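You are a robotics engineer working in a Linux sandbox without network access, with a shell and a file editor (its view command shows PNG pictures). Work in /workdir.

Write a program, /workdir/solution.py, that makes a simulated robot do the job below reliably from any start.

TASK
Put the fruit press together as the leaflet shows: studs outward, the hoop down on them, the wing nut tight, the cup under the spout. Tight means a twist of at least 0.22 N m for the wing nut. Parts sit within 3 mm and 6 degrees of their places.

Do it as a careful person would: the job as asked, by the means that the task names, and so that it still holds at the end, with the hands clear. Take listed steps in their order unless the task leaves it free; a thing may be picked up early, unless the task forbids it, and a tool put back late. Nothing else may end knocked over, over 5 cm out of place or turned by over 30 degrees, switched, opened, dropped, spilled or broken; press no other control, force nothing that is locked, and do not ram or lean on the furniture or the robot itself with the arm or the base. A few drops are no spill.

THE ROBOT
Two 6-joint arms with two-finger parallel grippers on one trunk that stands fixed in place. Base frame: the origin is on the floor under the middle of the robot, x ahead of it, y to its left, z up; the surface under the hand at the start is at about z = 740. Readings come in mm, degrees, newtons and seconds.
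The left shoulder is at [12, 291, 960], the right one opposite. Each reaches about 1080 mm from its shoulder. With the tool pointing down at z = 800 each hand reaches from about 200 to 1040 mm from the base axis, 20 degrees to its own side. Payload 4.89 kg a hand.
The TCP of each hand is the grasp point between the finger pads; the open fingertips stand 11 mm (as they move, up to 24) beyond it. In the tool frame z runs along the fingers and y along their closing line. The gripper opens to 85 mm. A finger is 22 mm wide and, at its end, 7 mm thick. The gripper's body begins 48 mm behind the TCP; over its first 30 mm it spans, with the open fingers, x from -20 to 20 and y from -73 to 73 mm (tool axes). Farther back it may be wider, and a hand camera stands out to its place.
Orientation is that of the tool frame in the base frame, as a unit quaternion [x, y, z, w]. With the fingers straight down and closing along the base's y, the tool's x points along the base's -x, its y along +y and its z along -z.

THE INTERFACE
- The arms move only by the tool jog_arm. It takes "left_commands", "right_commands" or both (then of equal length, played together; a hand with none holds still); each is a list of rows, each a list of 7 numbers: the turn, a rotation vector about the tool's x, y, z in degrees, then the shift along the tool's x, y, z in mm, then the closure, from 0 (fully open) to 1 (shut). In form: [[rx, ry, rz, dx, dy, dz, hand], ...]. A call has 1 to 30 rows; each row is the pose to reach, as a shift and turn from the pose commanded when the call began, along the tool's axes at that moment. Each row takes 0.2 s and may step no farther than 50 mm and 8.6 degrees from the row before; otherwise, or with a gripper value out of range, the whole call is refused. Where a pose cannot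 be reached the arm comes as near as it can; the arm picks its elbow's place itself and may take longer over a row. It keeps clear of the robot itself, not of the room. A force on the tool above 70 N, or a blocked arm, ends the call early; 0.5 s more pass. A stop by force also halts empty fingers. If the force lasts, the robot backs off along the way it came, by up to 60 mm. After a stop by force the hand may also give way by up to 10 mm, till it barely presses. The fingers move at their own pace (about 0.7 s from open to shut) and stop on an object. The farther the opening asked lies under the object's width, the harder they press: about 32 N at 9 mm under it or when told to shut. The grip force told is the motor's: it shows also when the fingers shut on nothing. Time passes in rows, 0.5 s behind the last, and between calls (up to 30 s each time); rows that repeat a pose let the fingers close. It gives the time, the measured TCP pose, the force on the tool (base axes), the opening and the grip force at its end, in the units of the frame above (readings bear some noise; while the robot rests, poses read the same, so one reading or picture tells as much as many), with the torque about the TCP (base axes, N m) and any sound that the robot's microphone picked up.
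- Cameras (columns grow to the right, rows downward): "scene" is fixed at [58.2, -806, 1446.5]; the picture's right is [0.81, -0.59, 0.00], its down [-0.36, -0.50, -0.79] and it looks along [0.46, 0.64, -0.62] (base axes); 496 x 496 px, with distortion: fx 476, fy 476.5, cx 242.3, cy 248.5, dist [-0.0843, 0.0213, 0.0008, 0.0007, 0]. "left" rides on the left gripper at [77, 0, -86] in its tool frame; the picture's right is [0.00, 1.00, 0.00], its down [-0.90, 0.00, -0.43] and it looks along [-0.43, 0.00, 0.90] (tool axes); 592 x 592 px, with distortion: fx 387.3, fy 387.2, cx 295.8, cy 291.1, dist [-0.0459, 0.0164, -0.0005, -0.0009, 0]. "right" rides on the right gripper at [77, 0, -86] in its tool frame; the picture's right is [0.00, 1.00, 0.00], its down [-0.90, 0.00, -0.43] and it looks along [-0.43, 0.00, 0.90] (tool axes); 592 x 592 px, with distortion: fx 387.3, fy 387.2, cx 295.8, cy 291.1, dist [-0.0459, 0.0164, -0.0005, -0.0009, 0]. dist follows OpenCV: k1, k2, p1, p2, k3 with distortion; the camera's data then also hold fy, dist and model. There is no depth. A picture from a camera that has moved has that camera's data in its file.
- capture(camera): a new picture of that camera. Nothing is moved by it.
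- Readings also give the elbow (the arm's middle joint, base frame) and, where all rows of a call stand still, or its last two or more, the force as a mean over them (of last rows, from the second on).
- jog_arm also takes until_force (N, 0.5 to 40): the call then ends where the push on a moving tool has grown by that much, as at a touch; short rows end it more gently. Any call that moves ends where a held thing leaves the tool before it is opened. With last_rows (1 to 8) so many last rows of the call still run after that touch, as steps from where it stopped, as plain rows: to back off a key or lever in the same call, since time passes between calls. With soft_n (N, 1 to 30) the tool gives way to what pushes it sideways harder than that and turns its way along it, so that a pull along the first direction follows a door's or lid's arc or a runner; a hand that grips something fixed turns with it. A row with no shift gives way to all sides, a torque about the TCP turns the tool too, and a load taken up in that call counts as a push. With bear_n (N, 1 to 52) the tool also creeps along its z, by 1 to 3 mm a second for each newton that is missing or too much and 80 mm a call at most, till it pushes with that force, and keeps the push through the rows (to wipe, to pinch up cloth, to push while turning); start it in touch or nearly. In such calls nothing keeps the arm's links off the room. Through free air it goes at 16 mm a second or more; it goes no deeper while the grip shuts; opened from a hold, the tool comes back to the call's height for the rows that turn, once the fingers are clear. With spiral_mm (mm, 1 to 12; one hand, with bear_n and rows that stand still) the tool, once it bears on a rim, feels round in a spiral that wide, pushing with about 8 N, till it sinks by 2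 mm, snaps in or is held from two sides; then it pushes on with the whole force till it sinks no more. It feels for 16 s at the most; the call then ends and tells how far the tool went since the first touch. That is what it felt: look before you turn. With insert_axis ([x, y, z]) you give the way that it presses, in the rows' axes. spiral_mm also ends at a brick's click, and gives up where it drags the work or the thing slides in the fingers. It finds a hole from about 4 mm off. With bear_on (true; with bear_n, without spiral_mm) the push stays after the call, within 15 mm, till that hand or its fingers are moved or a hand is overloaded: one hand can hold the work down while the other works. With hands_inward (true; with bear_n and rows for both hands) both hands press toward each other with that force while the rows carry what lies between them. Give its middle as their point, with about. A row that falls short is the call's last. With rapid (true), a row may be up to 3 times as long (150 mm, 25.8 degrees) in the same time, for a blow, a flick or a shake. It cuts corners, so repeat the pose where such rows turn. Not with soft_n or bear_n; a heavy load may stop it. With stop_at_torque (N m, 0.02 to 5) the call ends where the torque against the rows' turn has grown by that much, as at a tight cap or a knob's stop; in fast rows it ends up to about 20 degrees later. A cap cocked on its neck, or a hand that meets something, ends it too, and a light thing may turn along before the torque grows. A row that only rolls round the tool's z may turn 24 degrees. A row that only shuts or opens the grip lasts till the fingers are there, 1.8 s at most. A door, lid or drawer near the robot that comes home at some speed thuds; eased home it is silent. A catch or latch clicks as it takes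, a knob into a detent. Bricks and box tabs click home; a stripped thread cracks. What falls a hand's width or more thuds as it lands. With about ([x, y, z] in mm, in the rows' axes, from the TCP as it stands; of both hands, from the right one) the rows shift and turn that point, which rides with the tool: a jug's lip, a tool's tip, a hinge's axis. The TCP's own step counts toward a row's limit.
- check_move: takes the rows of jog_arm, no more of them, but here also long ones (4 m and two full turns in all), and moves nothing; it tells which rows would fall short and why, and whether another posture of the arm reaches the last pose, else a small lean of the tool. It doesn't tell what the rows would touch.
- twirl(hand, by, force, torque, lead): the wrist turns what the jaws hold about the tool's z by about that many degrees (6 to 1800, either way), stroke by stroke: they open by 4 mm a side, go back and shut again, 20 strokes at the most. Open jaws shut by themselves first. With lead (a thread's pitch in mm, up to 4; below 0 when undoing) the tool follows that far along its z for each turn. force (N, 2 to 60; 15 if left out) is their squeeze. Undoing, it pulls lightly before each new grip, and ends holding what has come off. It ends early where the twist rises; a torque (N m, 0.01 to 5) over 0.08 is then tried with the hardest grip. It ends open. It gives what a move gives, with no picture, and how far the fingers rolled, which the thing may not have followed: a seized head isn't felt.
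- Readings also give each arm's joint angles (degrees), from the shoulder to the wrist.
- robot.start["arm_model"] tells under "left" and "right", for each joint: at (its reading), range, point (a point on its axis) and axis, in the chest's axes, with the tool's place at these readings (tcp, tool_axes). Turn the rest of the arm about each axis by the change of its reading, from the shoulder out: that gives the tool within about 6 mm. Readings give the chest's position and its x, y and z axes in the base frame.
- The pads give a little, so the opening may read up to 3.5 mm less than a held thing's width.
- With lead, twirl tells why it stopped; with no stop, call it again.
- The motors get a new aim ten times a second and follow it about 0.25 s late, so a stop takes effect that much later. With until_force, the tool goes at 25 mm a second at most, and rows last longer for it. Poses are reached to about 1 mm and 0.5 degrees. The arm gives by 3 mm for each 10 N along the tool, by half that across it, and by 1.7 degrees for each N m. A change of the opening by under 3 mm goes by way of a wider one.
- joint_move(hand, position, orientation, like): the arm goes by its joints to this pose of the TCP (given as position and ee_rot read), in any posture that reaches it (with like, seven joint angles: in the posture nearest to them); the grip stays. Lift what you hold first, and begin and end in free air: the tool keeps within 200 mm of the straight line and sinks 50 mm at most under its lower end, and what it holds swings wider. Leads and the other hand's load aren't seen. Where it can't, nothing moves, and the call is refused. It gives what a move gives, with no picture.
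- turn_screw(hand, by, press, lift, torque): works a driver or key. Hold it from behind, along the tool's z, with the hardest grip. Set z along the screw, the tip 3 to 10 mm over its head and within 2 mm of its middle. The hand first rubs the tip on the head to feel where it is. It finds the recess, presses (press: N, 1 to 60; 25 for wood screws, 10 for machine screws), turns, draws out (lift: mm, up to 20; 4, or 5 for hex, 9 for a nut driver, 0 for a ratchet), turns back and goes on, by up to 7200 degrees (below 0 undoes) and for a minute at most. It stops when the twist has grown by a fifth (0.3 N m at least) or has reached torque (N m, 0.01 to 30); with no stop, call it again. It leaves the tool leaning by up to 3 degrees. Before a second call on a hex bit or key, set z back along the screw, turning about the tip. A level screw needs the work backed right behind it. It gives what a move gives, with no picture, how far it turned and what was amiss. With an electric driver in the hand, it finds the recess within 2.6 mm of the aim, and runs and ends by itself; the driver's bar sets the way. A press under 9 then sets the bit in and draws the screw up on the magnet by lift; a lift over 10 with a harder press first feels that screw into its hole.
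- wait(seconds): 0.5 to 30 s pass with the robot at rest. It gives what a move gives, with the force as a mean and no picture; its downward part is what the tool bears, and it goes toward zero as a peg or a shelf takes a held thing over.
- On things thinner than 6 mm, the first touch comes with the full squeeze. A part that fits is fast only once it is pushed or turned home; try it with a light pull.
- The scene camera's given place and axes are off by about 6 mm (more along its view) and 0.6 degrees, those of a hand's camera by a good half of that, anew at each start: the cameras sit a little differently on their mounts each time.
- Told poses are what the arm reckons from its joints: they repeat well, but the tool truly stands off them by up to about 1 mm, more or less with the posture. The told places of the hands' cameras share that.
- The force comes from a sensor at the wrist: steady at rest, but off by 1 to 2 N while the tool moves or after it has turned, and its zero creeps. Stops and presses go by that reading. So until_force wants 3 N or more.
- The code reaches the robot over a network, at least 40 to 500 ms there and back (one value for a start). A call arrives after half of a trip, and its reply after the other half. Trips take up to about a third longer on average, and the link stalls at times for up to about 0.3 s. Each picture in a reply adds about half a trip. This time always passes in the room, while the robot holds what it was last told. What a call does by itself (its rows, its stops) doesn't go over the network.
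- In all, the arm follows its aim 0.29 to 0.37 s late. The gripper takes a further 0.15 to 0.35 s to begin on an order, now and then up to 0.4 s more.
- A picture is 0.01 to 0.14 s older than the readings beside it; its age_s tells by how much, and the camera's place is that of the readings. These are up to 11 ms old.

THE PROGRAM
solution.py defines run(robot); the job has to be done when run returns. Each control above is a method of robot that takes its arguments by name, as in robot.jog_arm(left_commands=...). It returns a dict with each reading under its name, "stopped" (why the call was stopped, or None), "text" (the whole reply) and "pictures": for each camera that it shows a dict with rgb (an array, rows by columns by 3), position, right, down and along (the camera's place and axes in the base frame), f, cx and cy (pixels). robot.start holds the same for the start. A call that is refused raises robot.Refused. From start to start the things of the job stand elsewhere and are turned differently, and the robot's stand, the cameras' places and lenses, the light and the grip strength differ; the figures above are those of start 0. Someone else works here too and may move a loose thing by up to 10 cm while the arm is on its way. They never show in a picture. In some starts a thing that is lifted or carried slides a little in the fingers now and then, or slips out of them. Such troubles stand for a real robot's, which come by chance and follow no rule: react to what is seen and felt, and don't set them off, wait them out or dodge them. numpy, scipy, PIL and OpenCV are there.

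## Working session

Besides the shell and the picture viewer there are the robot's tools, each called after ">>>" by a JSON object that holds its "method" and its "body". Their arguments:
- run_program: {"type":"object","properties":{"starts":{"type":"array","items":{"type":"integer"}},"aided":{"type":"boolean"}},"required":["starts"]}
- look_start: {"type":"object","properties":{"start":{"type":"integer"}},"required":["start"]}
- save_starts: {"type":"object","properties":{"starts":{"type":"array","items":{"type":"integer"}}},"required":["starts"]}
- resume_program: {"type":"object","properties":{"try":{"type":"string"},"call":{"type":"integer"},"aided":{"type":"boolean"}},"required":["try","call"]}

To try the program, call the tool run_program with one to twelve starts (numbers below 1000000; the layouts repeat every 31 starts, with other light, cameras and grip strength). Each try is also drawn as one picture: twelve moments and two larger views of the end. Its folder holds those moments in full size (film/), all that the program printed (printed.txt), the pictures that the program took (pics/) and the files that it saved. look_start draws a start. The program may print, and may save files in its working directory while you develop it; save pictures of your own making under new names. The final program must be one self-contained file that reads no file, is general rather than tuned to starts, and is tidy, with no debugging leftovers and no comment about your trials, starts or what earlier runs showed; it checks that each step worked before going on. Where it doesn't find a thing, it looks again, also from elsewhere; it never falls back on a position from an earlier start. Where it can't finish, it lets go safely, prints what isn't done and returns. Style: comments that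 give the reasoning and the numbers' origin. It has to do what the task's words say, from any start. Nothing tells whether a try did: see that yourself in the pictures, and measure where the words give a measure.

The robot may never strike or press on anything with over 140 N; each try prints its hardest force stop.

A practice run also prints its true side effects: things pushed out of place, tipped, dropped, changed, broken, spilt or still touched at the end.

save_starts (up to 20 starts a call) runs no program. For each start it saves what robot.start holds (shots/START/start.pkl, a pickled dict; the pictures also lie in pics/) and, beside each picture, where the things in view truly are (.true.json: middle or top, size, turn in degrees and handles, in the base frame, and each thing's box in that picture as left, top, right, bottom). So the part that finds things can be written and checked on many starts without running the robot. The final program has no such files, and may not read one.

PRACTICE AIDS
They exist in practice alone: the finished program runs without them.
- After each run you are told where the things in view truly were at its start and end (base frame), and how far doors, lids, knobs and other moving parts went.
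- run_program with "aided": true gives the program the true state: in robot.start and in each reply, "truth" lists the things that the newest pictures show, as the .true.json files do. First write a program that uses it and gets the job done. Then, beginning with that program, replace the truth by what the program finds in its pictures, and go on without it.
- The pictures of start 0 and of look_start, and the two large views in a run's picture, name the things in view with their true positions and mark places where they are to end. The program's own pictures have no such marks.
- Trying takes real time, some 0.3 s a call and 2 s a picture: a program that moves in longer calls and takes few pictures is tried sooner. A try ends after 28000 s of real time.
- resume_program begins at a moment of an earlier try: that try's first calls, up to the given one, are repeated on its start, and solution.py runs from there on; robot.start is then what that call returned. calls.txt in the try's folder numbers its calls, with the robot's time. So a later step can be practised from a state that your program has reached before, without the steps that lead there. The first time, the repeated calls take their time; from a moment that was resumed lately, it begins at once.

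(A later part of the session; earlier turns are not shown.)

```bash
cd /workdir && cat src/g_plan.py
```

```text
# --------------------------------------------------------------------------
# Choosing a part, a hand and a grip
# --------------------------------------------------------------------------

Grip = collections.namedtuple("Grip", "frame width cost")  # the tool's pose in the part's frame
End = collections.namedtuple("End", "cost thing pose opening")  # one end of a move; the pose is the part's
Move = collections.namedtuple("Move", "cost arm grip pick place")

# For each kind, the surest first: the axis along which it can be pinched, its width there, and places for the fingertips.
BLOCK_PINCHES = [(X, 24, [(0, y, z) for y in (0, 22, -22, 34, -34, 44, -44) for z in (16.5, 21)]),
                 (Z, 34, [(x, y, 17) for x in (0, 4, -4) for y in (42, -42)])]
PINCHES = {
    BOARD: [(X, 29.4, [(0, y, z) for y in (30, 34) for z in (16, 19, 21.5, 23.5)]),
            (Y, 15.1, [(x, 29.85, z) for x in (0, 8, -8, 46.5, -46.5) for z in (16, 19, 21.5, 23.5)]),
            (Y, 61.8, [(x, 37.9, z) for x in (0, 10, -10) for z in (3, 8, 14)]),
            (Z, 13.8, [(0, 42, 6.9), (0, 50, 6.9)])],
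    NOTCHED: BLOCK_PINCHES + [(Y, 29.6, [(0, 0, 27.5), (4, 0, 31), (-4, 0, 31), (8, 0, 33.2), (-8, 0, 33.2)])],
    PLAIN: BLOCK_PINCHES,
    PLATE: [(Y, 32, [(0, 0, 8), (0, 0, 11), (0, 0, 13.5)]),
            (Y, 80, [(x, 0, z) for x in (0, 9, -9) for z in (-3, 6.5, 10)])],
    STAVE: [(Y, 9.8, [(0, 0, z) for z in (72, 76, 79, 86, 92, 49, 14, 6)]),
            (X, 31.4, [(0, y, z) for y in (0, 2.4, -2.4, 4.6, -4.6) for z in (80, 90, 49, 18, 8)])],
    HOOP: [(Y, 3, [(0, 89.1, 2.5), (7.8, 89.1, 10.3), (-7.8, 89.1, 10.3)])],
    NUT: [(Y, 24.6, [(0, 0, 4), (0, 0, 8), (0, 0, 15)]),
          (X, 57.4, [(0, y, z) for y in (0, 6, -6) for z in (12, 18, 25)]),
          # On its side the nut rolls by 19 degrees, till a wing meets the table.
          *((apply(turn(Z, roll), X), 56, apply(turn(Z, roll), [(0, y, z) for y in (4.8, -4.8, 7.5, -7.5) for z in (13, 23)]))
            for roll in (19, -19))],
    CUP: [(Y, 56, [(0, 0, 15)]), (Y, 55, [(0, 0, 25), (8, 0, 23), (-8, 0, 23)])],
}
# Attitudes to put a part down in, the best first: from each, one move leads to one before it.
# A hand can turn a part by 115 degrees at most; one that then still leans is lowered on its edge.
RESTS = {
    BOARD: [turn(X, 90), turn(Y, 35), turn(Y, -35), turn(Y, 65), turn(Y, -65), turn(Y, 180)],
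    NOTCHED: [turn(X, 90)],
    PLAIN: [turn(X, 90)],
    PLATE: [turn(Y, 35), turn(Y, 65), turn(Y, 180)],
    STAVE: [turn(X, 90), turn(Y, 90)],
    NUT: [turn(X, 20), turn(X, 36), turn(X, 90), turn(X, 139), turn(X, 180)],
    CUP: [turn(Y, 83), turn(Y, 180)],
}
UNCROWDED = 4.5  # the least that Planner.crowding gives
PAD = np.array(list(itertools.product(np.linspace(-10, 10, 9), np.arange(-36, 0, 2.5))))


@functools.lru_cache(None)
def grips(kind):
    """All pinches from all sides; a small patch under the pads, or one far off the middle, costs more."""
    part, found = Body(kind.shape, np.eye(4)), []
    for rank, (axis, width, tips) in enumerate(PINCHES[kind]):
        for tip, tilt in itertools.product(tips, range(0, 360, 15)):
            frame = shift(*tip) @ swing(Y, axis) @ turn(Y, tilt)
            patch = min((PAD[part.distance(apply(frame, np.insert(PAD, 1, y, 1)), 1) < 0.8] for y in (width / 2, -width / 2)), key=len)
            frame = frame @ shift(z=-fingertip(width))
            if len(patch) < 6:
                continue
            # A part that hangs beside the pads prises them apart: the hoop holds up to a lever of about 7 to 1.
            lever = abs((tip - part.centre)[:2] @ axis[:2]) / (np.ptp(patch @ frame[2, [0, 2]]) + 1)
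            if lever < 6.8:
                narrow, wide = np.sqrt(np.linalg.eigvalsh(np.cov(patch.T)) + 0.5)
                cost = 6 * rank + 16 / narrow + 20 / wide + norm((tip - part.centre)[:2]) / 15 + lever
                found += [Grip(each, width, cost) for each in (frame, frame @ turn(Z, 180))
                          if part.clearance(Body(hand_shape(round(width + 7)), each), 2) > 1.2]
    return found


def alike(kind, pose):
    """The poses in which a thing is just the same."""
    return [pose @ turn(Z, yaw) for yaw in np.arange(0, 360, 360 / (kind.fold or 20))]


def leans(pose):
    return 10 < angle(pose[:3, 2], Z) < 75


def away(tool):
    """The steepest way for the open fingers to leave what is between them."""
    return unit(Z - tool[2, 1] * tool[:3, 1])


class Planner:
    def __init__(self, bench):
        self.bench = bench
        self.failures = collections.Counter()  # by arm and grip, so that a retry goes another way

    @staticmethod
    def strain(arm, tools):
        """What it costs the arm to work at poses: it is best upright, looking down, and well within its ranges."""
        slack = np.minimum(arm.slack(tools), arm.slack(shift(z=50) @ tools))
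        far = (np.maximum(0, arm.side * (arm.base[1] - tools[..., 1, 3])) / 300) ** 2
        slant, camera = (np.degrees(np.arccos(np.clip(tools[..., 2, :3] @ axis, -1, 1))) for axis in (-Z, unit(CAMERA_AT)))
        cost = (slant / 15) ** 2 + (camera / 50) ** 3 + 60 / np.maximum(slack, 1) + far
        return np.where((slack > 5) & (slant < 63), cost, np.inf)

    def crowding(self, arm, grip, tool, thing, gaps):
        """What the things around cost a hand that opens by one of the gaps, and the best opening."""
        best = np.inf, 0
        for side_gap in gaps:
            opening = min(round(grip.width + 2 * side_gap), OPEN)
            hand = Body(hand_shape(opening, round(grip.width)), tool)
            above = [Body(hand_shape(opening), shift(*k * away(tool)) @ tool) for k in (25, 55)]
            if hand.bottom > TABLE + 1:
                room = self.bench.clearance(arm, tool, [hand] + above, [thing], 12)
                if room > 1.2:
                    best = min(best, (30 / room + 2 * gaps[0] / side_gap, opening))
                if room > side_gap:
                    break
        return best

    def best_end(self, arm, grip, options, strains, gaps, budget):
        """The cheapest of the options (thing, pose), if one costs less than the budget."""
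        best = None
        for k in np.argsort(strains):
            if strains[k] + UNCROWDED >= budget:
                break
            thing, pose = options[k]
            crowding, opening = self.crowding(arm, grip, pose @ grip.frame, thing, gaps)
            if strains[k] + crowding < budget:
                budget = strains[k] + crowding
                best = End(budget, thing, pose, opening)
        return best

    def best_move(self, things, goals):
        """The cheapest way for one hand to take one of the things to one of the goals, or None."""
        if not goals:
            return None
        kind = things[0].kind
        picks = [(thing, pose) for thing in things for pose in alike(kind, thing.pose)]
        places = [(things[0] if len(things) == 1 else None, pose) for goal in goals for pose in alike(kind, goal)]
        frames, candidates = np.array([grip.frame for grip in grips(kind)])[:, None], []
        for arm in self.bench.arms:
            strains = [self.strain(arm, np.array([pose for _, pose in options]) @ frames) for options in (picks, places)]
            for grip, at_pick, at_place in zip(grips(kind), *strains):
                own = grip.cost + 12 * self.failures[arm, id(grip)]
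                candidates.append((own + at_pick.min() + at_place.min(), own, arm, grip, at_pick, at_place))
        # Clearances take long to reckon, so they are found only for what may still turn out best.
        best, least = None, 1000.0
        for bound, own, arm, grip, at_pick, at_place in sorted(candidates, key=lambda each: each[0]):
            if bound + 2 * UNCROWDED > least:
                break
            pick = self.best_end(arm, grip, picks, at_pick, (10, 4.5), least - own - at_place.min() - UNCROWDED)
            place = pick and self.best_end(arm, grip, places, at_place, (4, 2), least - own - pick.cost)
            if place:
                least = own + pick.cost + place.cost
                best = Move(least, arm, grip, pick, place)
        return best

    def free_spots(self, thing, count=4):
        """Places on the table with room for the thing and a slanted hand, near the press but apart."""
        bench = self.bench
        low, high = bench.table.shape.corners.min(0), bench.table.shape.corners.max(0)
        edge = thing.shape.radius + 30
        spots = np.array([(x, y, TABLE) for x in np.arange(low[0] + edge, bench.press.pose[0, 3] + 150, 25)
                          for y in np.arange(low[1] + 200, high[1] - 200, 25)])
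        taken = np.vstack([other.cloud[::5, :2] for other in bench.things if other is not thing])
        room = np.array([norm(taken - spot[:2]).min() for spot in spots]) - thing.shape.radius
        merit = np.where(room > 15, 5 * np.minimum(room, 70) - norm(spots - bench.press.pose[:3, 3] + 100 * X), -np.inf)
        found = []
        while len(found) < count and merit.max() > -np.inf:
            found.append(spots[merit.argmax()])
            merit[norm(spots - found[-1]) < 150] = -np.inf
        return found

    def leads_on(self, thing, pose, goals):
        """Whether one move could take the thing from that pose to one of the goals."""
        before, thing.pose = thing.pose, pose
        move = self.best_move([thing], goals)
        thing.pose = before
        return move is not None

    def rests(self, thing):
        """For each attitude to put the thing down in, its poses on the free spots."""
        spots = self.free_spots(thing)
        for rest in [np.eye(4)] + RESTS.get(thing.kind, []):
            rest = shift(*-apply(rest, thing.shape.centre)[:2], -Body(thing.shape, rest).bottom) @ rest
            turns = range(0, 360, 30) if thing.kind.fold or abs(rest[2, 2]) < 0.99 else (0,)
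            yield [shift(*spot) @ turn(Z, yaw) @ rest for spot in spots for yaw in turns]

    def move_aside(self, thing, goals):
        """A move to a free spot, or None: as nearly upright as a grip allows, and if it can be, on the way to the goals."""
        for places in self.rests(thing) if self.best_move([thing], [thing.pose]) else ():
            if move := self.best_move([thing], places):
                if not goals or leans(move.place.pose) or self.leads_on(thing, move.place.pose, goals):
                    return move
                return self.best_move([thing], [place for place in places if self.leads_on(thing, place, goals)]) or move
        return None

    def drag(self, thing):
        """A move that draws a lying thing to where it can be picked, with the shut fingers on its top; or None."""
        bench, start, cloud = self.bench, thing.pose, thing.cloud
        if thing.colour != "wood" or thing.bottom > TABLE + 4 or cloud[:, 2].max() > TABLE + 55:
            return None
        top = shift(*thing.centre[:2], cloud[norm((cloud - thing.centre)[:, :2]) < 12, 2].max())
        tools = np.array([top @ turn(Z, yaw) @ turn(X, tilt) @ DOWN @ shift(z=-fingertip(0))
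                          for yaw in range(0, 360, 20) for tilt in (0, 20, -20, 40, -40)])
        others = [other for other in bench.things if other is not thing]

        def gaps(way):
            return np.array([Body(thing.shape, way @ start).clearance(other, 30) for other in others])

        ways, least = [], np.minimum(gaps(np.eye(4)) - 1, 2)
        for direction in circle(1, 16):
            steps = (shift(*length * direction) for length in range(10, 90, 10))
            steps = list(itertools.takewhile(lambda step: np.all(gaps(step) > least), steps))
            ways += [np.array([np.eye(4)] + steps[:count]) for count in range(2, len(steps) + 1, 2)]
        for way in sorted(ways, key=lambda way: len(way) - gaps(way[-1]).min()):
            end = way[-1] @ start
            if bench.table.distance(apply(way[-1], cloud), 1).max() < 0.5 and self.leads_on(thing, end, [end]):
                options = [(self.strain(arm, way @ tool).max(), arm, tool) for arm in bench.arms for tool in tools]
                for cost, arm, tool in sorted(options, key=lambda each: each[0]):
                    if cost < np.inf and all(bench.clearance(arm, pose, [Body(hand_shape(0), pose)], [thing], 4) > 3 for pose in way @ tool):
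                        return Move(cost, arm, Grip(inverse(start) @ tool, 0, 0), End(0, thing, start, 0), End(0, thing, end, 0))
        return None

    def hold_down(self, helper, rack):
        """The way for shut fingers into the rack's middle channel, close beside what the other hand holds there."""
        arm, options = self.bench.other(helper), []
        middle = apply(inverse(rack.pose), arm.load.centre)[0]
        for offset, yaw, tilt, roll in itertools.product((25, -25, 40, -40, 60, -60, 85, -85), range(0, 360, 30), (30, 45, 55), (0, 90, 180, 270)):
            tool = (rack.pose @ shift(middle + offset, 0, 15) @ turn(Z, yaw) @ turn(X, tilt) @ turn(Z, roll) @ DOWN
                    @ shift(z=-fingertip(0)))
            way = np.array([shift(z=25) @ tool @ shift(z=-70), shift(z=25) @ tool, tool])
            lost = abs(offset) / (rack.shape.size[0] / 2 - np.sign(offset) * middle + 1)  # leverage, as the rack tips on its end
            if 0 < lost < 0.7:
                options.append((self.strain(helper, way).max() + 100 * lost + abs(wrap(yaw - 90, 180)) / 6, way))
        for cost, way in sorted(options, key=lambda each: each[0]):
            poses = [*way, *(shift(z=z) @ way[0] for z in (60, 120, 180))]
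            if cost < np.inf and all(self.bench.clearance(helper, pose, [Body(hand_shape(0), pose)], [rack], 6, arm.pose) > 5 for pose in poses):
                return way
        return None

    def refuge(self, arm):
        """A free spot for what the arm holds, as it holds it; or None."""
        grip = Grip(inverse(arm.hold), arm.width, 0)
        for places in filter(None, self.rests(arm.load)):
            strains = self.strain(arm, np.array(places) @ grip.frame)
            if end := self.best_end(arm, grip, [(arm.load, place) for place in places], strains, (5,), 1000):
                return end
        return None

    def feasible(self, arm, tool):
        """Whether the hand, shut on its load, can be at that pose."""
        return arm.slack(tool) > 0 and self.bench.clearance(arm, tool, [arm.hand(tool)], [arm.load], 1) > -1.5
```

```bash
cd /workdir && cat src/b_parts.py; cat dev/z_dev.py
```

```text
# --------------------------------------------------------------------------
# The kit. Sizes were measured in close-up pictures. The press's frame has its
# origin on the table under the spindle and its x toward the spout; a part's
# frame has its origin under it and its z up as the part sits in the press.
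# --------------------------------------------------------------------------

BASE_TOP, TRAY_FLOOR, SOCKET_TOP, SPINDLE_TOP = 16.0, 64.0, 82.0, 170.0
SOCKETS = [turn(Z, 36 * k) @ shift(0, 80, TRAY_FLOOR) for k in range(10)]
CUP_SEAT = shift(152.5, 0, BASE_TOP)
STUD = np.array([0, 8.0, 63.2])
SIDEWAYS = turn(Z, 90) @ turn(X, 90)  # extrudes a y-z profile along x


def press_shape():
    shape = Shape(5).box(-117.5, 189.5, -115.5, 115.5, 0, BASE_TOP - 0.7)
    shape.wall(circle(109.7, 48), circle(105.6, 48), 61, 76.2)
    shape.prism(circle(106, 24), 60, TRAY_FLOOR, edges=False)
    for socket in SOCKETS:
        shape.wall(rectangle(-19.5, 19.5, -8.5, 8.5), rectangle(-16.4, 16.4, -5.4, 5.4),
                   0, SOCKET_TOP - TRAY_FLOOR, socket)
    shape.box(-65.4, 65.4, -6, 6, TRAY_FLOOR, 72).prism(circle(6, 16), 72, SPINDLE_TOP - 2.5)
    shape.wall(circle(30, 24), circle(26, 24), -0.3, 3.4, CUP_SEAT)
    shape.box(109, 135, 10, 13, 61, 73.6).box(109, 135, -13, -10, 61, 73.6)
    shape.box(109, 135, -10, 10, 60, TRAY_FLOOR, edges=False).finish()
    # The two edges of a thin wall are told apart by its lit top.
    height, radius = shape.points[:, 2], norm(shape.points[:, :2])
    shape.ridge = (shape.side_a[:, 2] > 0.9) & (height > 17) & (height < 100) & (abs(radius - 109.7) > 1)
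    return shape


def rack_shape():
    shape = Shape(6).box(-124.5, 124.5, -45.5, 45.5, 0, 9.6)
    for y in (-35.3, -16, 16, 35.3):
        shape.box(-124.5, 124.5, y - 2.4, y + 2.4, 9.6, 25.6)
    return shape.finish()


def leaflet_shape():
    shape = Shape(10).box(0, 304, -212, 212, -3, 0, shift(z=2) @ turn(Y, -60))
    # Its stand counts as solid, or a printed part may pass for a real one that pokes through the sheet.
    return shape.prism(np.array([(4, 0), (188, 0), (154, 260)]), -211, 211, turn(X, 90), edges=False).finish()


def board_shape():
    shape = Shape(3).prism(circle(68.8, 24, 5.8, 174.2), 0, 13.8)
    for x0, x1 in ((-51.8, -41.2), (-14.7, 14.7), (41.2, 51.8)):
        shape.box(x0, x1, 22.3, 37.4, 13.8, 27.7)
    return shape.finish()


def notched_shape():
    half = [(54, 0), (54, 34), (41.2, 34), (41.2, 26), (14.8, 26), (14.8, 34)]
    profile = np.array(half + [(-y, z) for y, z in reversed(half)])
    shape = Shape(3).prism(profile, -12, 12, SIDEWAYS, solid=False)
    for y0, y1, top in ((-54, 54, 26), (-54, -41.2, 34), (-14.8, 14.8, 34), (41.2, 54, 34)):
        shape.box(-12, 12, y0, y1, 0, top, edges=False)
    return shape.finish()


def plain_shape():
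    return Shape(3).box(-12, 12, -54, 54, 0, 34).finish()


def plate_shape():
    return Shape(3).wall(circle(40), circle(6.7), 0, 6).wall(circle(16, 24), circle(6.7, 24), 6, 18).finish()


def stave_shape():
    profile = np.array([(-4.9, 0), (4.9, 0), (4.9, 90), (0.9, 98), (-4.9, 98)])
    shape = Shape(2.5).prism(profile, -15.7, 15.7, SIDEWAYS)
    return shape.prism(circle(3, 12), -3.1, 3.2, shift(*STUD) @ turn(X, -90)).finish()


def hoop_shape():
    return Shape(5).wall(circle(90.6, 48), circle(87.6, 48), 0, 16.2).finish()


def nut_shape():
    shape = Shape(2).wall(circle(12.3, 24), circle(6.4, 24), 0, 20.6)
    wing = np.array([(11, 5.4), (28.7, 13), (28.7, 26), (26.5, 29), (21, 29), (11, 20.6)])
    for side in (0, 180):
        shape.prism(wing, -2.8, 2.8, turn(Z, side) @ turn(X, 90))
    return shape.finish()


def cup_shape():
    shape = Shape(3).wall(circle(24.2), circle(23.1), 0.5, 34.7, flare=1.17).prism(circle(22.9), 0, 2.6)
    return shape.prism(circle(28.5), 32.8, 34.5, solid=False).finish()


def fingertip(width):
    """How far the tips stand beyond the TCP; the fingers swing out as they close."""
    return np.interp(width, (0, 21, 42, 59, 85), (24, 24.3, 22.3, 19.3, 11))


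@functools.lru_cache(None)
def hand_shape(width, inner=None):
    """The hand in its tool frame; with `inner`, all it sweeps while closing to that width."""
    half, tip = width / 2, fingertip(width)
    near, far = (half, tip) if inner is None else (inner / 2, max(tip, fingertip(inner)))
    knuckle = np.array([(-6, -95), (76, -95), (max(66, half + 33), -35), (half + 31, tip - 44),
                        (half + 12, tip - 37), (half - 1, tip - 37)])
    shape = Shape(20)
    for side in (np.eye(4), turn(Z, 180)):
        shape.box(-11, 11, near, half + 7.5, tip - 38, far, side)
        shape.box(-11, 11, half, half + 12.5, tip - 38, tip - 6, side)
        shape.prism(knuckle, -19.5, 19.5, side @ SIDEWAYS)
    shape.box(-22, 22, -38, 38, -80, -48).prism(circle(39, 12), -100, -75).prism(circle(42, 12), -290, -100)
    return shape.box(36, 98, -18, 18, -130, -80).box(-60, -36, -25, 25, -124, -81).finish()


class Kind:
    """What all things of one sort share.

    `fold` is their symmetry about z (0: round). `tumbles` are the attitudes of
    a fallen one, as sets of tilts of its z and spins about it, the likelier first.
    """

    def __init__(self, name, shape, colour, fold, count=1, tumbles=()):
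        self.name, self.shape, self.colour, self.fold, self.count = name, shape, colour, fold, count
        self.tumbles = tumbles
        # A few samples are enough for searching.
        sharp = np.flatnonzero(~shape.smooth)
        self.edges = sharp[scattered(np.c_[shape.points / np.ptp(shape.points, axis=0) ** 0.7, abs(shape.tangents)][sharp], 60)]
        self.skin = (shape.skin - 2.5 * shape.skin_normals)[scattered(shape.skin, 24)]


PLANK = Shape(20).box(-15.7, 15.7, -4.9, 4.9, 0, 94).finish()  # a stave without its stud
STAVE_FLIPS = [np.eye(4)] + [about(49 * Z, turn(axis, 180)) for axis in (X, Y, Z)]
PRESS = Kind("press", press_shape(), None, 1)
RACK = Kind("rack", rack_shape(), "wood", 2)
LEAFLET = Kind("leaflet", leaflet_shape(), None, 1)
AROUND = range(0, 360, 45)
BOARD = Kind("half-round board", board_shape(), "wood", 1, 2,
             [((0, 90, 137, 180, 204), (0,)), ((12, 25, 40, 60, 120, 140, 155, 168), AROUND)])
NOTCHED = Kind("notched block", notched_shape(), "wood", 2, 2,
               [((0, 90, 180), (0, 90)), ((12, 25, 40, 60, 120, 140, 155, 168), (0, 90)), ((90,), (30, 50, 65, 78, 102, 115, 130, 150))])
PLAIN = Kind("plain block", plain_shape(), "wood", 2, 2,
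             [((0, 90), (0, 90)), ((12, 25, 40, 60), (0, 90)), ((90,), (30, 50, 65, 78))])
PLATE = Kind("pressure plate", plate_shape(), None, 0, 1, [((0, 180), (0,)), ((15, 30, 50, 70, 110, 130, 153), (0,))])
STAVE = Kind("stave", stave_shape(), "wood", 1, 10,
             [((90, 82, 74), (0, 30, 60, 90, -60, -30)), ((64, 53, 42, 31, 20, 10), (0, 45, 90, -45))])
HOOP = Kind("hoop", hoop_shape(), None, 0, 1, [((0, 6, 12), (0,)), ((20, 28, 36, 45, 55, 65), (0,))])
NUT = Kind("wing nut", nut_shape(), "wood", 2, 1, [((0, 90, 139, 180), (0, 20, -20)), ((20, 40, 65, 115, 148, 165), AROUND[:4])])
CUP = Kind("cup", cup_shape(), None, 0, 1, [((0, 84, 180), (0,)), ((20, 40, 60, 110, 160), (0,))])


class Thing(Body):
    """One thing on the table."""

    def __init__(self, kind, pose):
        super().__init__(kind.shape, pose, kind.colour)
        self.kind = kind
        self.support = 0.0  # how well the pictures confirm the pose
        self.lead = 0.0  # and by how much better than its look-alikes
        self.seat = None  # its place in the press, once it is there
        self.studied = False  # whether it has been looked at closely
        self.stuck = False  # whether it could not be got out of the rack

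    @property
    def stands(self):
        """Whether it is upright on the table or in the rack."""
        return self.pose[2, 2] > 0.9995 and min(abs(self.pose[2, 3] - TABLE - level) for level in (0, 10)) < 1

# ================= DEV ONLY
import pickle as _pk, time as _tm, os as _os, sys as _sys, traceback as _tb
np.set_printoptions(suppress=True, precision=1, linewidth=200)
cv2.setNumThreads(1)
_N=[0]; _LOG=[]; _CLK=[0.]; _QUIET=[True]
def _fmt(x):
    if isinstance(x,(float,np.floating)): return '%.2f'%x
    if isinstance(x,np.ndarray): return '['+' '.join('%.1f'%v for v in x.ravel()).replace('-0.0','0').replace('0.0','0')+']' if 0 else '['+' '.join('%g'%(round(float(v),1)+0) for v in x.ravel())+']'
    return str(x)
def note(*a):
    t='%d '%_N[0]+' '.join(map(_fmt,a))
    if _QUIET[0]: open('notes.txt','a').write(t+'\n')
    else: print(t)
def snapshot(job,name='snap'):
    if not _QUIET[0]: return
    _JOB[:]=[job]
    b=job.bench; seats=[s for ss in STEPS for s in ss]
    _pk.dump(dict(things=[(t.kind.name,t.pose,seats.index(t.seat) if t.seat else None,t.lead) for t in b.things],table=b.table.shape.corners,middle=b.middle,
        cams=[(a.camera.correction,a.camera.casts) for a in b.arms],arms=[(a.bias,a.pictures,a.hold,b.things.index(a.load) if a.load in b.things else None,a.opening) for a in b.arms]),open(name+'%d.pkl'%_N[0],'wb'))
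    if name=='snap': note('snap t=%.0f'%_CLK[0])
def restore(job,fn):
    d=_pk.load(open(fn,'rb')); b=job.bench; seats=[s for ss in STEPS for s in ss]
    K={k.name:k for k in list(globals().values()) if isinstance(k,Kind)}
    for n,p,s,l in d['things']:
        t=Thing(K[n],p); t.seat=None if s is None else seats[s]; t.lead=l; b.things.append(t)
    b.press=b.things[0]; lo,hi=d['table'].min(0),d['table'].max(0); b.middle=d['middle']
    b.table=Body(Shape(200).box(lo[0],hi[0],lo[1],hi[1],lo[2],hi[2]).finish(),np.eye(4))
    for a,(c,k) in zip(b.arms,d['cams']): a.camera.correction,a.camera.casts=c,k
    for a,(bi,n,h,l,o) in zip(b.arms,d.get('arms',[])):
        a.pose=shift(*bi-a.bias)@a.pose; a.bias,a.pictures,a.hold,a.load,a.opening=bi,n,h,None if l is None else b.things[l],o
_JOB=[]; _look=Arm.look
def _look2(s):
    v=_look(s)
    if _JOB and _QUIET[0]: _os.makedirs('at',exist_ok=True); snapshot(_JOB[0],'at/')
    return v
Arm.look=_look2
def _strip(r):
    r=dict(r)
    if r.get('pictures'): r['pictures']={k:{a:b for a,b in v.items() if a!='rgb'} for k,v in r['pictures'].items()}
    return r
class _Rec:
    def __init__(s,robot):
        s._r=robot; s.start=robot.start; s.Refused=robot.Refused; s._f=open('log.pkl','wb'); _pk.dump(('start',{},_strip(s.start)),s._f)
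    def __getattr__(s,name):
        def call(**kw):
            try: r=getattr(s._r,name)(**kw)
            except s.Refused as e: note('REFUSED',name,e); _pk.dump((name,kw,str(e)),s._f); raise
            _N[0]+=1; _CLK[0]=r.get('clock',_CLK[0]); s.last=r
            _pk.dump((name,kw,_strip(r)),s._f); s._f.flush()
            if r.get('stopped') and 'until_force' not in kw and 'stop_at_torque' not in kw: note('STOPPED',r['stopped'])
            return r
        return call
_run=run
def run(robot):
    t0=_tm.time(); c0=_tm.process_time(); robot=_Rec(robot)
    try:
        if 'experiment' in globals(): experiment(robot)
        else: _run(robot)
    except Exception: note('EXC',_tb.format_exc()[-900:]); print(_tb.format_exc()[-300:])
    note('END real %.0f cpu %.0f clock %.0f'%(_tm.time()-t0,_tm.process_time()-c0,_CLK[0]))
DEBUG=[]
```

```bash
cd /workdir && cat dev/x10.py; cat src/e_arm.py; ls runs | tail -15
```

```text
# practice only: let go of parts on the way, to exercise the recovery
_go=Bench.go; _dropped=set(); _rng=[]
_P={BOARD:.5,NOTCHED:.5,PLAIN:.5,PLATE:.8,STAVE:.25,HOOP:.8,NUT:.9,CUP:1}
def _go2(s,arm,goal):
    if not _rng: _rng.append(np.random.default_rng(int(abs(s.middle[0])*1000)))
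    key=sum(t.seat is not None for t in s.things)
    if arm.load and key not in _dropped:
        _dropped.add(key)
        if _rng[0].random()<_P[arm.load.kind]:
            poses=s.route(arm,goal)[0]; k=min(len(poses),int(_rng[0].integers(3,18)))
            batch=line(arm.pose,poses[0])+poses[1:k]; steps=[inverse(arm.pose)@p for p in batch+batch[-1:]*2]
            rows=[np.r_[rotvec(st),st[:3,3],1-(arm.opening if i<k-4 else min(85,arm.width+6))/OPEN].round(4).tolist() for i,st in enumerate(steps)]
            arm.read(s.robot.jog_arm(**{arm.name+'_commands':rows})); arm.fingers(arm.opening)
            note('DROP',arm.load.kind.name,k,len(poses),(inverse(s.press.pose)@arm.pose)[:3,3]); arm.load.pose=arm.pose@arm.hold
            raise Trouble('drop '+arm.load.kind.name)
    return _go(s,arm,goal)
Bench.go=_go2
_print=print
def print(*a):
    if 'Trying' not in str(a[0]): _print(*a)
# --------------------------------------------------------------------------
# The arms
# --------------------------------------------------------------------------

DOWN = turn(Y, 180)  # the fingers straight down, closing along y
OPEN = 85.0
CAMERA_AT = np.array([77.0, 0, -86])
# Link lengths, read from robot.start["arm_model"].
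UPPER_ARM, FOREARM, WRIST_OFFSET, WRIST_LINK, TOOL_LENGTH = 425.0, 392.2, 134.0, 100.0, 242.0
LINK_RADIUS = 68.0  # balls this big, around the joints, hold all of the arm
HAND_BALLS = [(0, 20, -30), (0, -20, -30), (35, 0, -100), (0, 0, -100), (0, 0, -170)]
TRUNK = Body(Shape(200).box(-150, 110, -300, 300, 0, 1500).finish(), np.eye(4))  # as check_move tells of it
ROW, ROW_TURN = 45.0, 8.0  # a little under what one row may step
STIFFNESS = 1.8  # N for each mm that the hand is held back, as measured
TOUCH = 4.0  # N; the force reads up to 2 N off while the tool moves


def line(start, end, step=ROW, degrees=ROW_TURN):
    """Poses along the straight way, without the first."""
    distance, turned = gap(start, end)
    count = int(max(distance / step, turned / degrees)) + 1
    change = rotvec(inverse(start) @ end)
    return [shift(*(end - start)[:3, 3] * k / count) @ start @ turn(change, k / count) for k in range(1, count + 1)]


class Arm:
    """One arm with its hand and camera: what it reaches, and its simplest moves."""

    def __init__(self, robot, name):
        self.robot, self.name = robot, name
        self.side = 1 if name == "left" else -1
        self.base = np.add(robot.start["chest position"], robot.start["arm_model"][name]["point"][0])
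        self.camera = Camera()
        self.bias, self.pictures = np.zeros(3), 0  # the tool's reading is up to 1 mm off the camera's told place
        self.read(robot.start)
        self.opening = min(self.width, OPEN)  # the width last asked for
        self.load = self.hold = None  # the thing it holds, and its pose in the tool frame

    def read(self, reply):
        self.pose = shift(*self.bias + reply[self.name + "_position"])
        self.pose[:3, :3] = Rotation.from_quat(reply[self.name + "_ee_rot"]).as_matrix()
        self.width, self.squeeze = reply[self.name + "_width"], reply[self.name + "_grip_force"]
        self.force, self.torque = (np.array(reply[f"{self.name}_wrist_{k}"]) for k in ("force", "torque"))
        self.stopped = reply["stopped"]

    def posture(self, pose):
        """The arm's pan, its wrist's reach and height, and the hand's pitch, lean and roll; also for many poses."""
        x, y, z = (pose[..., :3, 3] - TOOL_LENGTH * pose[..., :3, 2] - self.base).T
        out = np.sqrt(np.maximum(x ** 2 + y ** 2 - WRIST_OFFSET ** 2, 1.0))
        pan = np.arctan2(y, x) + self.side * np.arctan2(WRIST_OFFSET, out)
        east, north, up, _ = np.swapaxes((pose @ DOWN).T, 0, 1)
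        ahead, across = np.cos(pan) * east + np.sin(pan) * north, np.cos(pan) * north - np.sin(pan) * east
        pitch, lean, roll = np.arctan2(ahead[2], up[2]), -np.arcsin(np.clip(across[2], -1, 1)), np.arctan2(across[0], across[1])
        return np.array([np.degrees(pan), out - WRIST_LINK * np.cos(pitch), z + WRIST_LINK * np.sin(pitch),
                         *np.degrees([pitch, lean, roll])]).T

    def tool(self, posture):
        pan, out, up, pitch, lean, roll = posture
        return (shift(*self.base) @ turn(Z, pan) @ shift(out, -self.side * WRIST_OFFSET, up) @ turn(Y, pitch)
                @ shift(WRIST_LINK) @ turn(X, lean) @ turn(Z, roll) @ DOWN @ shift(z=TOOL_LENGTH))

    def slack(self, pose):
        """How far, in mm or degrees, the pose lies within the joints' ranges; also for many poses."""
        pan, out, up, pitch, lean, roll = self.posture(pose).T
        stretch = np.hypot(out, up)
        return np.min([UPPER_ARM + FOREARM - 4 - stretch, stretch - 172, out - 40, 173 - abs(roll),
                       120 - abs(pan), 75 - abs(lean), 100 - abs(pitch + 20)], axis=0).T

    def joints(self, pose):
        """Points along the arm, the last four on its wrist; the elbow is always up."""
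        pan, out, up, pitch, _, _ = self.posture(pose)
        stretch = np.hypot(out, up)
        cosine = (UPPER_ARM ** 2 + stretch ** 2 - FOREARM ** 2) / (2 * UPPER_ARM * stretch)
        rise = np.arctan2(up, out) + np.arccos(np.clip(cosine, -1, 1))
        elbow, wrist = UPPER_ARM * np.array([np.cos(rise), 0, np.sin(rise)]), np.array([out, 0, up])
        inward = -self.side * WRIST_OFFSET * Y
        links = np.vstack([np.linspace(0, elbow, 6) + inward, np.linspace(elbow, wrist, 6), wrist + inward / 2, wrist + inward])
        return np.vstack([apply(shift(*self.base) @ turn(Z, pan), links), apply(pose, -TOOL_LENGTH * Z)])

    def sweep(self, start, end):
        """Poses from start to end that change the posture evenly, so that no joint meets its stop."""
        first, last = self.posture(start), self.posture(end)
        for count in itertools.count(len(line(start, end))):
            poses = [self.tool(posture) for posture in np.linspace(first, last, count + 1)]
            if all(distance < ROW and turned < ROW_TURN for distance, turned in map(gap, poses, poses[1:])):
                return poses[1:]

    def jog(self, poses, **options):
        """Play the poses as rows, and tell whether the hand got to the last.

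        Rows count from the pose last commanded, but are reckoned here from the
        one measured: so each call makes up for the error of the one before.
        """
        closure = 1 - self.opening / OPEN
        for first in range(0, len(poses), 20):  # so few rows turn by less than 180 degrees
            batch = line(self.pose, poses[first]) + poses[first + 1:first + 20]
            steps = [inverse(self.pose) @ pose for pose in batch + batch[-1:]]
            rows = [np.r_[rotvec(step), step[:3, 3], closure].round(4).tolist() for step in steps]
            self.read(self.robot.jog_arm(**{self.name + "_commands": rows}, **options))
            if self.load:
                self.load.pose = self.pose @ self.hold
            distance, turned = gap(self.pose, batch[-1])
            if self.stopped or distance > 12 or turned > 3:
                return False
        return True

    def follow(self, poses, **options):
        if not self.jog(poses, **options):
            raise Trouble(f"the {self.name} arm stopped short: {self.stopped}")

    def move(self, pose, step=ROW, **options):
        self.follow(line(self.pose, pose, step), **options)

    def fingers(self, opening):
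        self.opening = float(np.clip(opening, 0, OPEN))
        self.read(self.robot.jog_arm(**{self.name + "_commands": [[0] * 6 + [1 - self.opening / OPEN]]}))

    @property
    def gripping(self):
        return self.width > self.opening + 1.2 and self.squeeze > 2

    def weigh(self):
        self.read(self.robot.wait(seconds=1))
        return -self.force[2]

    def hangs_lower(self, by):
        self.hold = inverse(self.pose) @ shift(z=-by) @ self.pose @ self.hold

    def hand(self, pose=None):
        return Body(hand_shape(round(self.width)), self.pose if pose is None else pose)

    def look(self):
        picture = self.robot.capture(camera=self.name)["pictures"][self.name]
        self.pictures += 1
        change = (picture["position"] - apply(self.pose, CAMERA_AT)) / self.pictures
        self.bias, self.pose = self.bias + change, shift(*change) @ self.pose
        return View(picture, self.camera, self.hand())
030_start192
030_start203
031_start1100
031_start1103
031_start1118
031_start1119
031_start1120
031_start1121
031_start1125
031_start1127
031_start1130
032_start1103
032_start1118
032_start1120
032_start1125
```

```bash
cd /workdir && cat src/f_bench.py; cat dev/lib.py; cat dev/ed.py
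```

```text
# --------------------------------------------------------------------------
# The bench: what is known to be where, and how to get about and look
# --------------------------------------------------------------------------

LOOSE = (HOOP, PLATE, CUP, RACK, BOARD, PLAIN, NOTCHED, STAVE, NUT)  # the least mistakable first
MARGIN = 18.0  # mm kept from everything on a long move; it ends up to 3 mm off and rounds its corners
# Where to look, from the spindle, and with which yaw and pitch: the table's
# front half is seen about three times over, from different sides.
SURVEY = [(-190, 40, -40, 22), (-150, 260, -100, 28), (70, 260, -25, 20), (50, 460, 25, 20),
          (-140, 400, 90, 28), (-170, 470, 0, 15), (-170, 230, 15, 15),
          (-190, -140, -20, 15), (70, -300, 25, 18), (60, -500, -25, 18), (-100, -380, -80, 25), (-170, -460, 10, 15)]


def viewpoint(target, distance, yaw, pitch):
    """The tool's pose that shows the target a little above the open fingers."""
    return (shift(*target) @ turn(Z, yaw) @ turn(Y, -pitch) @ shift(z=distance) @ turn(Y, 15) @ DOWN
            @ shift(*-CAMERA_AT))


class Bench:
    def __init__(self, robot):
        self.robot = robot
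        self.arms = [Arm(robot, name) for name in HANDS]
        self.things = []
        self.table = self.press = None
        self.middle = np.zeros(3)  # where the press roughly is
        self.rounds = self.surveys = 0

    def all(self, kind):
        return [thing for thing in self.things if thing.kind is kind]

    def loose(self, kind):
        return [thing for thing in self.all(kind) if not thing.seat]

    def other(self, arm):
        return self.arms[arm is self.arms[0]]

    # ---- getting about

    def parked(self, arm):
        return shift(400, self.middle[1] / 2 + 560 * arm.side, TABLE + 360) @ DOWN

    def clearance(self, arm, pose, bodies, ignore=(), limit=MARGIN, idle_pose=None):
        """How far the bodies, and the arm with its tool at the pose, stay from all else; the other arm counts as parked."""
        idle = self.other(arm)
        spare = 30 * (idle_pose is None)  # where a move ends, leave room to get there
        idle_pose = self.parked(idle) if spare else idle_pose
        joints, idle_joints = arm.joints(pose), idle.joints(idle_pose)
        wrist, idle_balls = joints[-4:], np.vstack([idle_joints, apply(idle_pose, HAND_BALLS)])
        gaps = [limit, joints[:, 2].min() - LINK_RADIUS - TABLE, TRUNK.distance(wrist, 200).min() - LINK_RADIUS,
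                norm(joints[:, None] - idle_balls).min() - 2 * LINK_RADIUS - spare]
        for body in bodies:
            gaps += [body.distance(idle_joints, 200).min() - LINK_RADIUS - spare,
                     body.clearance(idle.hand(idle_pose), limit + spare) - spare, TRUNK.distance(body.cloud, limit).min()]
        if self.table:  # a wall may stand right behind the table, and 100 mm beside it
            low, high = self.table.shape.corners.min(0), self.table.shape.corners.max(0)
            gaps.append(np.min([high[0] - wrist[:, 0], high[1] + 95 - wrist[:, 1], wrist[:, 1] - low[1] + 95]) - LINK_RADIUS)
        for thing in self.things:
            if thing not in ignore:
                gaps += [body.clearance(thing, limit) for body in bodies]
                near = joints[thing.distance(joints, LINK_RADIUS + limit) < LINK_RADIUS + limit]
                gaps += [norm(thing.cloud - joint).min() - LINK_RADIUS for joint in near]
        return min(gaps)

    def roomy(self, arm, pose, idle_pose=None, margin=MARGIN):
        """Whether the arm, with what it holds, can pass through the pose at speed."""
        bodies = [Body(hand_shape(OPEN, 0), pose)]
        if arm.load:
            bodies = [arm.hand(pose), Body(arm.load.shape, pose @ arm.hold)]
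        return (arm.slack(pose) > 0 and min(body.bottom for body in bodies) > TABLE + MARGIN
                and self.clearance(arm, pose, bodies, [arm.load], margin, idle_pose) >= margin)

    def raised(self, arm, pose, height):
        """The pose lifted to the height, leaning toward the shoulder if it is out of reach otherwise."""
        pose = shift(z=max(0, height - pose[2, 3])) @ pose
        across = unit(np.cross(pose[:3, 3] - arm.base, Z))
        leaning = (about(pose[:3, 3], turn(across, lean)) @ pose for lean in range(0, 25, 2))
        return next((each for each in leaning if arm.slack(each) > 0), pose)

    def route(self, arm, goal):
        """Poses that lead up, across as low as there is room, and down to the goal."""
        start = arm.pose
        heights = np.arange(min(start[2, 3], goal[2, 3]), TABLE + 480, 20)
        # Beside a wall or the trunk no height leaves the full margin; then a high way must do with less.
        for height, margin in [(each, MARGIN) for each in heights] + [(each, 1) for each in heights[:-8:-1]]:
            first, last = (self.raised(arm, pose, height) for pose in (start, goal))
            across = arm.sweep(first, last)
            halfway = [line(a, b, gap(a, b)[0] * 0.6 + 0.01)[0] for a, b in zip([first] + across, across)]
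            if all(self.roomy(arm, pose, self.other(arm).pose, margin) for pose in halfway + across[:-1]):
                up = line(start, first, 25) + [first] if gap(start, first)[0] > 1 else []
                down = [last] + line(last, goal, 25) if gap(last, goal)[0] > 1 else []
                return up + across, down
        raise Trouble(f"no free way for the {arm.name} arm")

    def go(self, arm, goal):
        for poses in self.route(arm, goal):
            arm.follow(poses)

    def park(self, arm):
        if gap(arm.pose, self.parked(arm))[0] > 40:
            self.go(arm, self.parked(arm))

    def travel(self, arm, goal):
        """Go to the goal through free air, while the other arm waits aside."""
        self.park(self.other(arm))
        self.go(arm, goal)

    # ---- looking

    def look_at(self, arm, target, distance, yaw, pitch):
        """A picture of the target, from as near the wished direction as the arm can get."""
        def direction(turned, pitched):
            return (turn(Z, turned) @ turn(Y, -pitched))[:3, 2]

        def misfit(option):
            farther, turned, pitched = option
            return angle(direction(yaw, pitch), direction(turned, pitched)) + 0.15 * abs(turned - yaw) + abs(farther - distance) / 10

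        options = itertools.product(distance * np.array([1, 0.85, 1.2]), yaw + np.arange(-180, 180, 10), range(5, 56, 5))
        for option in sorted(options, key=misfit):
            pose = viewpoint(target, *option)
            if arm.slack(pose) > 8 and self.roomy(arm, pose):
                arm.opening = OPEN
                self.travel(arm, pose)
                return arm.look()
        raise Trouble("no viewpoint is in reach")

    def arm_for(self, point):
        return self.arms[int(point[1] < self.middle[1])]

    def find_press(self):
        """Find the press by its red tray, and learn from it how the hands' cameras truly sit."""
        scene, views, sightings = Camera(), [], []
        for attempt in range(3):
            overview = [View(self.robot.capture(camera="scene")["pictures"]["scene"], scene)]
            self.middle = red_disc(overview + [arm.look() for arm in self.arms])[0]
            for arm in self.arms[::-1]:
                for yaw, pitch in ((70, 35), (0, 12), (-90, 30)):
                    views.append(self.look_at(arm, self.middle, 330 + 60 * attempt, arm.side * yaw, pitch))
                    sightings.append((views[-1], press_in(views[-1], red_disc(views[-1:])[0])))
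            sightings = [(view, press) for view, press in sightings if press]
            # Someone may have moved it meanwhile: only what agrees with the last sighting counts.
            sightings = [(view, press) for view, press in sightings if np.all(np.less(gap(press.pose, sightings[-1][1].pose), (18, 3)))]
            if all(sum(view.camera is arm.camera for view, _ in sightings) > 1 for arm in self.arms):
                self.press = calibrate(sightings)
                self.things.append(self.press)
                return [view for view, _ in sightings]
        raise Trouble("the press is not to be seen")

    def move_press(self, pose):
        change, self.press.pose = pose @ inverse(self.press.pose), pose
        for thing in self.things:
            if thing.seat:
                thing.pose = change @ thing.pose

    def sight_press(self, views):
        """Fit the press to the pictures, and tell whether they show it. The fit takes up the arm's own error too."""
        seen = Thing(PRESS, upright(self.press.pose))
        others = [thing for thing in self.things if thing is not self.press]
        fit([seen], views, others, (4, 4, 0.7, 0.12, 0.12, 3), (8, 4, 3))
        share = support(seen, views, others)
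        note("  press", untwist(inverse(self.press.pose) @ seen.pose), share)
        # Little is left to see of the full press; but that it is just where it was speaks for it too.
        shown = share > SEEN - 0.1 * (gap(seen.pose, self.press.pose)[0] < 1.5)
        if shown:
            self.move_press(seen.pose)
        return shown

    def follow_press(self):
        """Find the press again after it has been moved."""
        views, before = self.look_around(self.press.centre, 430), self.press.pose
        for pose in [before] + press_poses(views, before[:3, 3], 130):
            self.move_press(pose)
            if self.sight_press(views):
                return
        self.move_press(before)

    def look_around(self, point, distance):
        """Three pictures of a point, from other sides each time."""
        arm = self.arm_for(point)
        self.rounds += 1
        first = wrap(25 * self.rounds, 70)
        return [self.look_at(arm, point, distance, first + arm.side * yaw, pitch) for yaw, pitch in ((-80, 35), (0, 15), (80, 35))]

    def survey(self):
        """Pictures of the whole table, from other sides each time."""
        views = []
        for k, (x, y, yaw, pitch) in enumerate(SURVEY):
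            target = self.press.pose[:3, 3] + (x, y, 25)
            yaw += wrap(50 * self.surveys, 170) * (-1) ** k
            views.append(self.look_at(self.arm_for(target), target, 450 - 70 * (self.surveys % 2), yaw, pitch))
        self.surveys += 1
        return views

    def explore(self):
        views = self.find_press() + self.survey()
        fit([self.press], views, [], STANDING, (6, 4, 3), adjust=with_cameras(views))
        self.table = table_top(views)
        # The leaflet stands behind the press and faces the robot.
        spindle = self.press.pose[:3, 3]
        behind = Search(views, self.things, spindle + (100, -240, 0), spindle + (320, 240, 0), self.table)
        self.things += behind.find(LEAFLET, 1, [turn(Z, yaw) for yaw in np.arange(-24, 24.1, 1.5)], [TABLE])
        self.gather(views, spindle, 900)
        kit = [thing for thing in self.things if thing.kind is not LEAFLET]
        fit(kit, views, kit, STANDING, (4, 3), adjust=with_cameras(views))
        if self.missing():
            self.gather(views + self.survey(), spindle, 900)

    def missing(self):
        return [(kind, kind.count - len(self.all(kind))) for kind in LOOSE if kind.count > len(self.all(kind))]

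    def gather(self, views, point, reach):
        """Search the pictures, within reach of a point, for the things that are missing."""
        corners = self.table.shape.corners[:, :2]
        low = np.maximum(point[:2] - reach, corners.min(0) - 24)
        high = np.minimum(point[:2] + reach, corners.max(0))
        search = Search(views, self.things, (*low, TABLE + 2), (*np.maximum(low, high), TABLE + 200), self.table)
        n = len(self.things)  # DEV
        for kind, count in self.missing():
            self.things += search.standing(kind, count)
        for levels in ((0, 10), np.r_[17, 25, TRAY_FLOOR:SPINDLE_TOP:8]):  # on the table; on the rack or the press
            for kind, count in self.missing():
                self.things += search.fallen(kind, count, np.add(TABLE, levels))
        note("gather", [(t.kind.name, t.centre.round(), t.pose[2, :3].round(2), round(float(t.support), 2)) for t in self.things[n:] if n > 5 or t.pose[2, 2] < 0.99], "missing", [(k.name, c) for k, c in self.missing()])

    def in_sight(self, thing, view):
        """Whether the picture must show the thing well, if it is where it is thought to be."""
        points = thing.cloud[::len(thing.shape.cloud) // 30]
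        return (norm(view.eye - thing.centre) < 600
                and view.shows(points, [other for other in self.things if other is not thing]).mean() > 0.6)

    def verify(self, views):
        """Fit the loose things that two pictures must show, and forget those that are gone."""
        for thing in [thing for kind in LOOSE for thing in self.loose(kind)]:
            good = [view for view in views if self.in_sight(thing, view)]
            if len(good) > 1:
                if not thing.stands:
                    reconsider(thing, good, self.things)
                settle(thing, good, self.things, STANDING if thing.stands else ANYHOW, (8, 4, 3))
                if thing.support < SEEN:
                    note("gone", thing.kind.name, thing.centre, thing.support)
                    self.things.remove(thing)

    def take_stock(self, point, distance=340):
        """Look again around a point: at what is known there, and for what is missing."""
        views = self.look_around(point, distance)
        self.verify(views)
        if self.missing():
            self.gather(views, point, 240)

    def take_stock_of_all(self, doubted):
        """Look at the whole table again, and seek the loose things of the doubted kind afresh."""
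        views = self.look_around(self.press.centre, 380) + self.survey()
        for thing in [thing for thing in self.loose(doubted) if not thing.stands]:
            views += self.look_around(thing.centre, 300)
        self.things = [thing for thing in self.things if thing not in self.loose(doubted)]
        self.verify(views)
        self.gather(views, self.press.centre, 900)
import sys,pickle,time,glob,os
for f in sorted(glob.glob('/workdir/src/[a-z]_*.py')): exec(compile(open(f).read(),f,'exec'))
np.set_printoptions(suppress=True,precision=2,linewidth=160)
def sheet(ims,cols,fn='/workdir/tmp/a.png'):
    ims=list(ims)
    while len(ims)%cols: ims.append(ims[0]*0)
    cv2.imwrite(fn,np.vstack([np.hstack(ims[i:i+cols]) for i in range(0,len(ims),cols)]))
def overlay(v,bodies,size=592,crop=None,gam=.8,dot=10,others=None):
    c,s=np.array([296,296.]),296
    if crop is not None: c=v.project(np.array(crop[:3],float))[0]; s=crop[3]*387/norm(v.eye-crop[:3])
    k=size/(2*s); M=np.array([[-k,0,size/2+k*c[0]],[0,-k,size/2+k*c[1]]])
    im=cv2.warpAffine((255*(v.image[:,:,::-1]/255.)**gam).astype(np.uint8),M,(size,size),flags=cv2.INTER_CUBIC)
    for i,b in enumerate(bodies):
        for m in matches(b,[v],others or bodies,2):
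            for p in m.pixels@M[:,:2].T+M[:,2]: cv2.circle(im,(int(p[0]*16),int(p[1]*16)),dot,[(0,255,0),(255,255,0),(255,0,255),(255,100,50)][i%4],-1,cv2.LINE_AA,4)
    return im
def loadsurvey(s):
    D=pickle.load(open(sorted(glob.glob(f'/workdir/runs/0[01][089]_start{s}/log.pkl'))[0],'rb'))
    C={h:Camera() for h in HANDS}; V=[]
    for l in D['log']:
        T=np.eye(4); T[:3,3],T[:3,:3]=l['pose']
        V.append(View(l['pic'],C[l['h']],Body(hand_shape(85),T)))
    return D,C,V
KINDS={k.name:k for k in list(globals().values()) if isinstance(k,Kind)}
def loadworld(s):
    D,C,V=loadsurvey(s); W=pickle.load(open(f'/workdir/tmp/world{s}.pkl','rb'))
    for h in C: C[h].correction=W['mounts'][h]
    return D,C,V,[Thing(KINDS[n],p) for n,p in W['things']]
exec(compile(open('/workdir/dev/z_dev.py').read(),'z_dev','exec')); _QUIET[0]=False
np.set_printoptions(suppress=True,precision=2,linewidth=160)
def rundir(r): return sorted(glob.glob(f'/workdir/runs/{r}*'),key=len)[0] if not os.path.isdir(r) else r
@functools.lru_cache(4)
def readlog(r):
    f=open(rundir(r)+'/log.pkl','rb'); L=[]
    while 1:
        try: L.append(pickle.load(f))
        except EOFError: break
    L=[l for l in L if not isinstance(l[2],str)]
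    for k in ('left','right','scene'):
        P=[l[2]['pictures'][k] for l in L if k in (l[2].get('pictures') or {})]
        for p,fn in zip(P[::-1],sorted(glob.glob(rundir(r)+f'/pics/*_{k}.png'),key=lambda x:-int(os.path.basename(x).split('_')[0]))): p['file']=fn
    return L
def withpics(r,n,reply):
    reply=dict(reply)
    if reply.get('pictures'): reply['pictures']={k:dict(v,rgb=cv2.imread(v['file'])[:,:,::-1]) for k,v in reply['pictures'].items()}
    return reply
def raw(r,ns=None,size=444,cols=4):
    L=readlog(r); ns=[n for n in (ns or range(1,len(L))) if n<len(L) and L[n][2].get('pictures')]
    ims=[cv2.resize(cv2.imread(list(L[n][2]['pictures'].values())[0]['file'])[::-1,::-1],(size,size),interpolation=cv2.INTER_AREA) for n in ns]
    for n,i in zip(ns,ims): cv2.putText(i,str(n),(5,18),0,.6,(255,255,255),2)
    sheet(ims,min(cols,len(ims)))
class EndOfLog(BaseException): pass
class Replay:
    """Gives back the recorded replies from call n on, whatever is asked."""
    class Refused(Exception): pass
    def __init__(s,r,n=0,stop=None):
        s.r=r; s.L=readlog(r); _N[0]=n; s.stop=stop or len(s.L)-1
        s.start={}
        for l in s.L[:n+1]: s.start.update(l[2])
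    def __getattr__(s,name):
        def call(**kw):
            if _N[0]>=s.stop or s.L[_N[0]+1][0]!=name: raise EndOfLog(_N[0],name)
            _N[0]+=1; return withpics(s.r,_N[0],s.L[_N[0]][2])
        return call
def snaps(r): return sorted(int(os.path.basename(f)[4:-4]) for f in glob.glob(rundir(r)+'/snap*.pkl'))
def jobat(r,n,stop=None):
    k=max(x for x in snaps(r) if x<=n); job=Job(Replay(r,k,stop)); restore(job,rundir(r)+'/snap%d.pkl'%k); return job
def viewat(r,n,job=None):
    job=job or jobat(r,max(n,snaps(r)[0])); L=readlog(r); rep=withpics(r,n,L[n][2]); h=list(rep['pictures'])[0]; a=job.bench.arms[HANDS.index(h)]
    st={}
    for l in L[:n+1]: st.update(l[2])
    a.read(st); return View(rep['pictures'][h],a.camera,a.hand())
def at(r,n):
    """job, arm, view at picture n"""
    job=Job(Replay(r,n)); restore(job,rundir(r)+'/at/%d.pkl'%n); v=viewat(r,n,job)
    return job,[a for a in job.bench.arms if a.camera is v.camera][0],v
def viewsbetween(r,a,b,job):
    L=readlog(r); return [viewat(r,n,job) for n in range(a,b+1) if L[n][0]=='capture' and L[n][1]['camera']!='scene']
def truthfit(kind,c,V,known,play=ANYHOW):
    """best pose of a thing near a point, searched with no colour or confirmation tests"""
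    S=Search(V,[t for t in known if t.kind is PRESS],np.r_[c[:2],TABLE+2]-(80,80,0),np.r_[c[:2],TABLE+150]+(80,80,0),Body(Shape(200).box(0,1500,-1200,1200,600,1200).finish(),np.eye(4)))
    return S
def sub(p,*pairs):
    import glob
    p=glob.glob('/workdir/src/'+p+'_*.py')[0]; s=open(p).read()
    for a,b in zip(pairs[::2],pairs[1::2]):
        if isinstance(a,tuple):
            assert s.count(a[0])==1,(p,a,s.count(a[0]))
            i=s.index(a[0]); j=s.index(a[1],i+1) if a[1] else len(s); s=s[:i]+b+s[j:]
        else:
            assert s.count(a)==1,(p,a,s.count(a))
            s=s.replace(a,b)
    open(p,'w').write(s)
```

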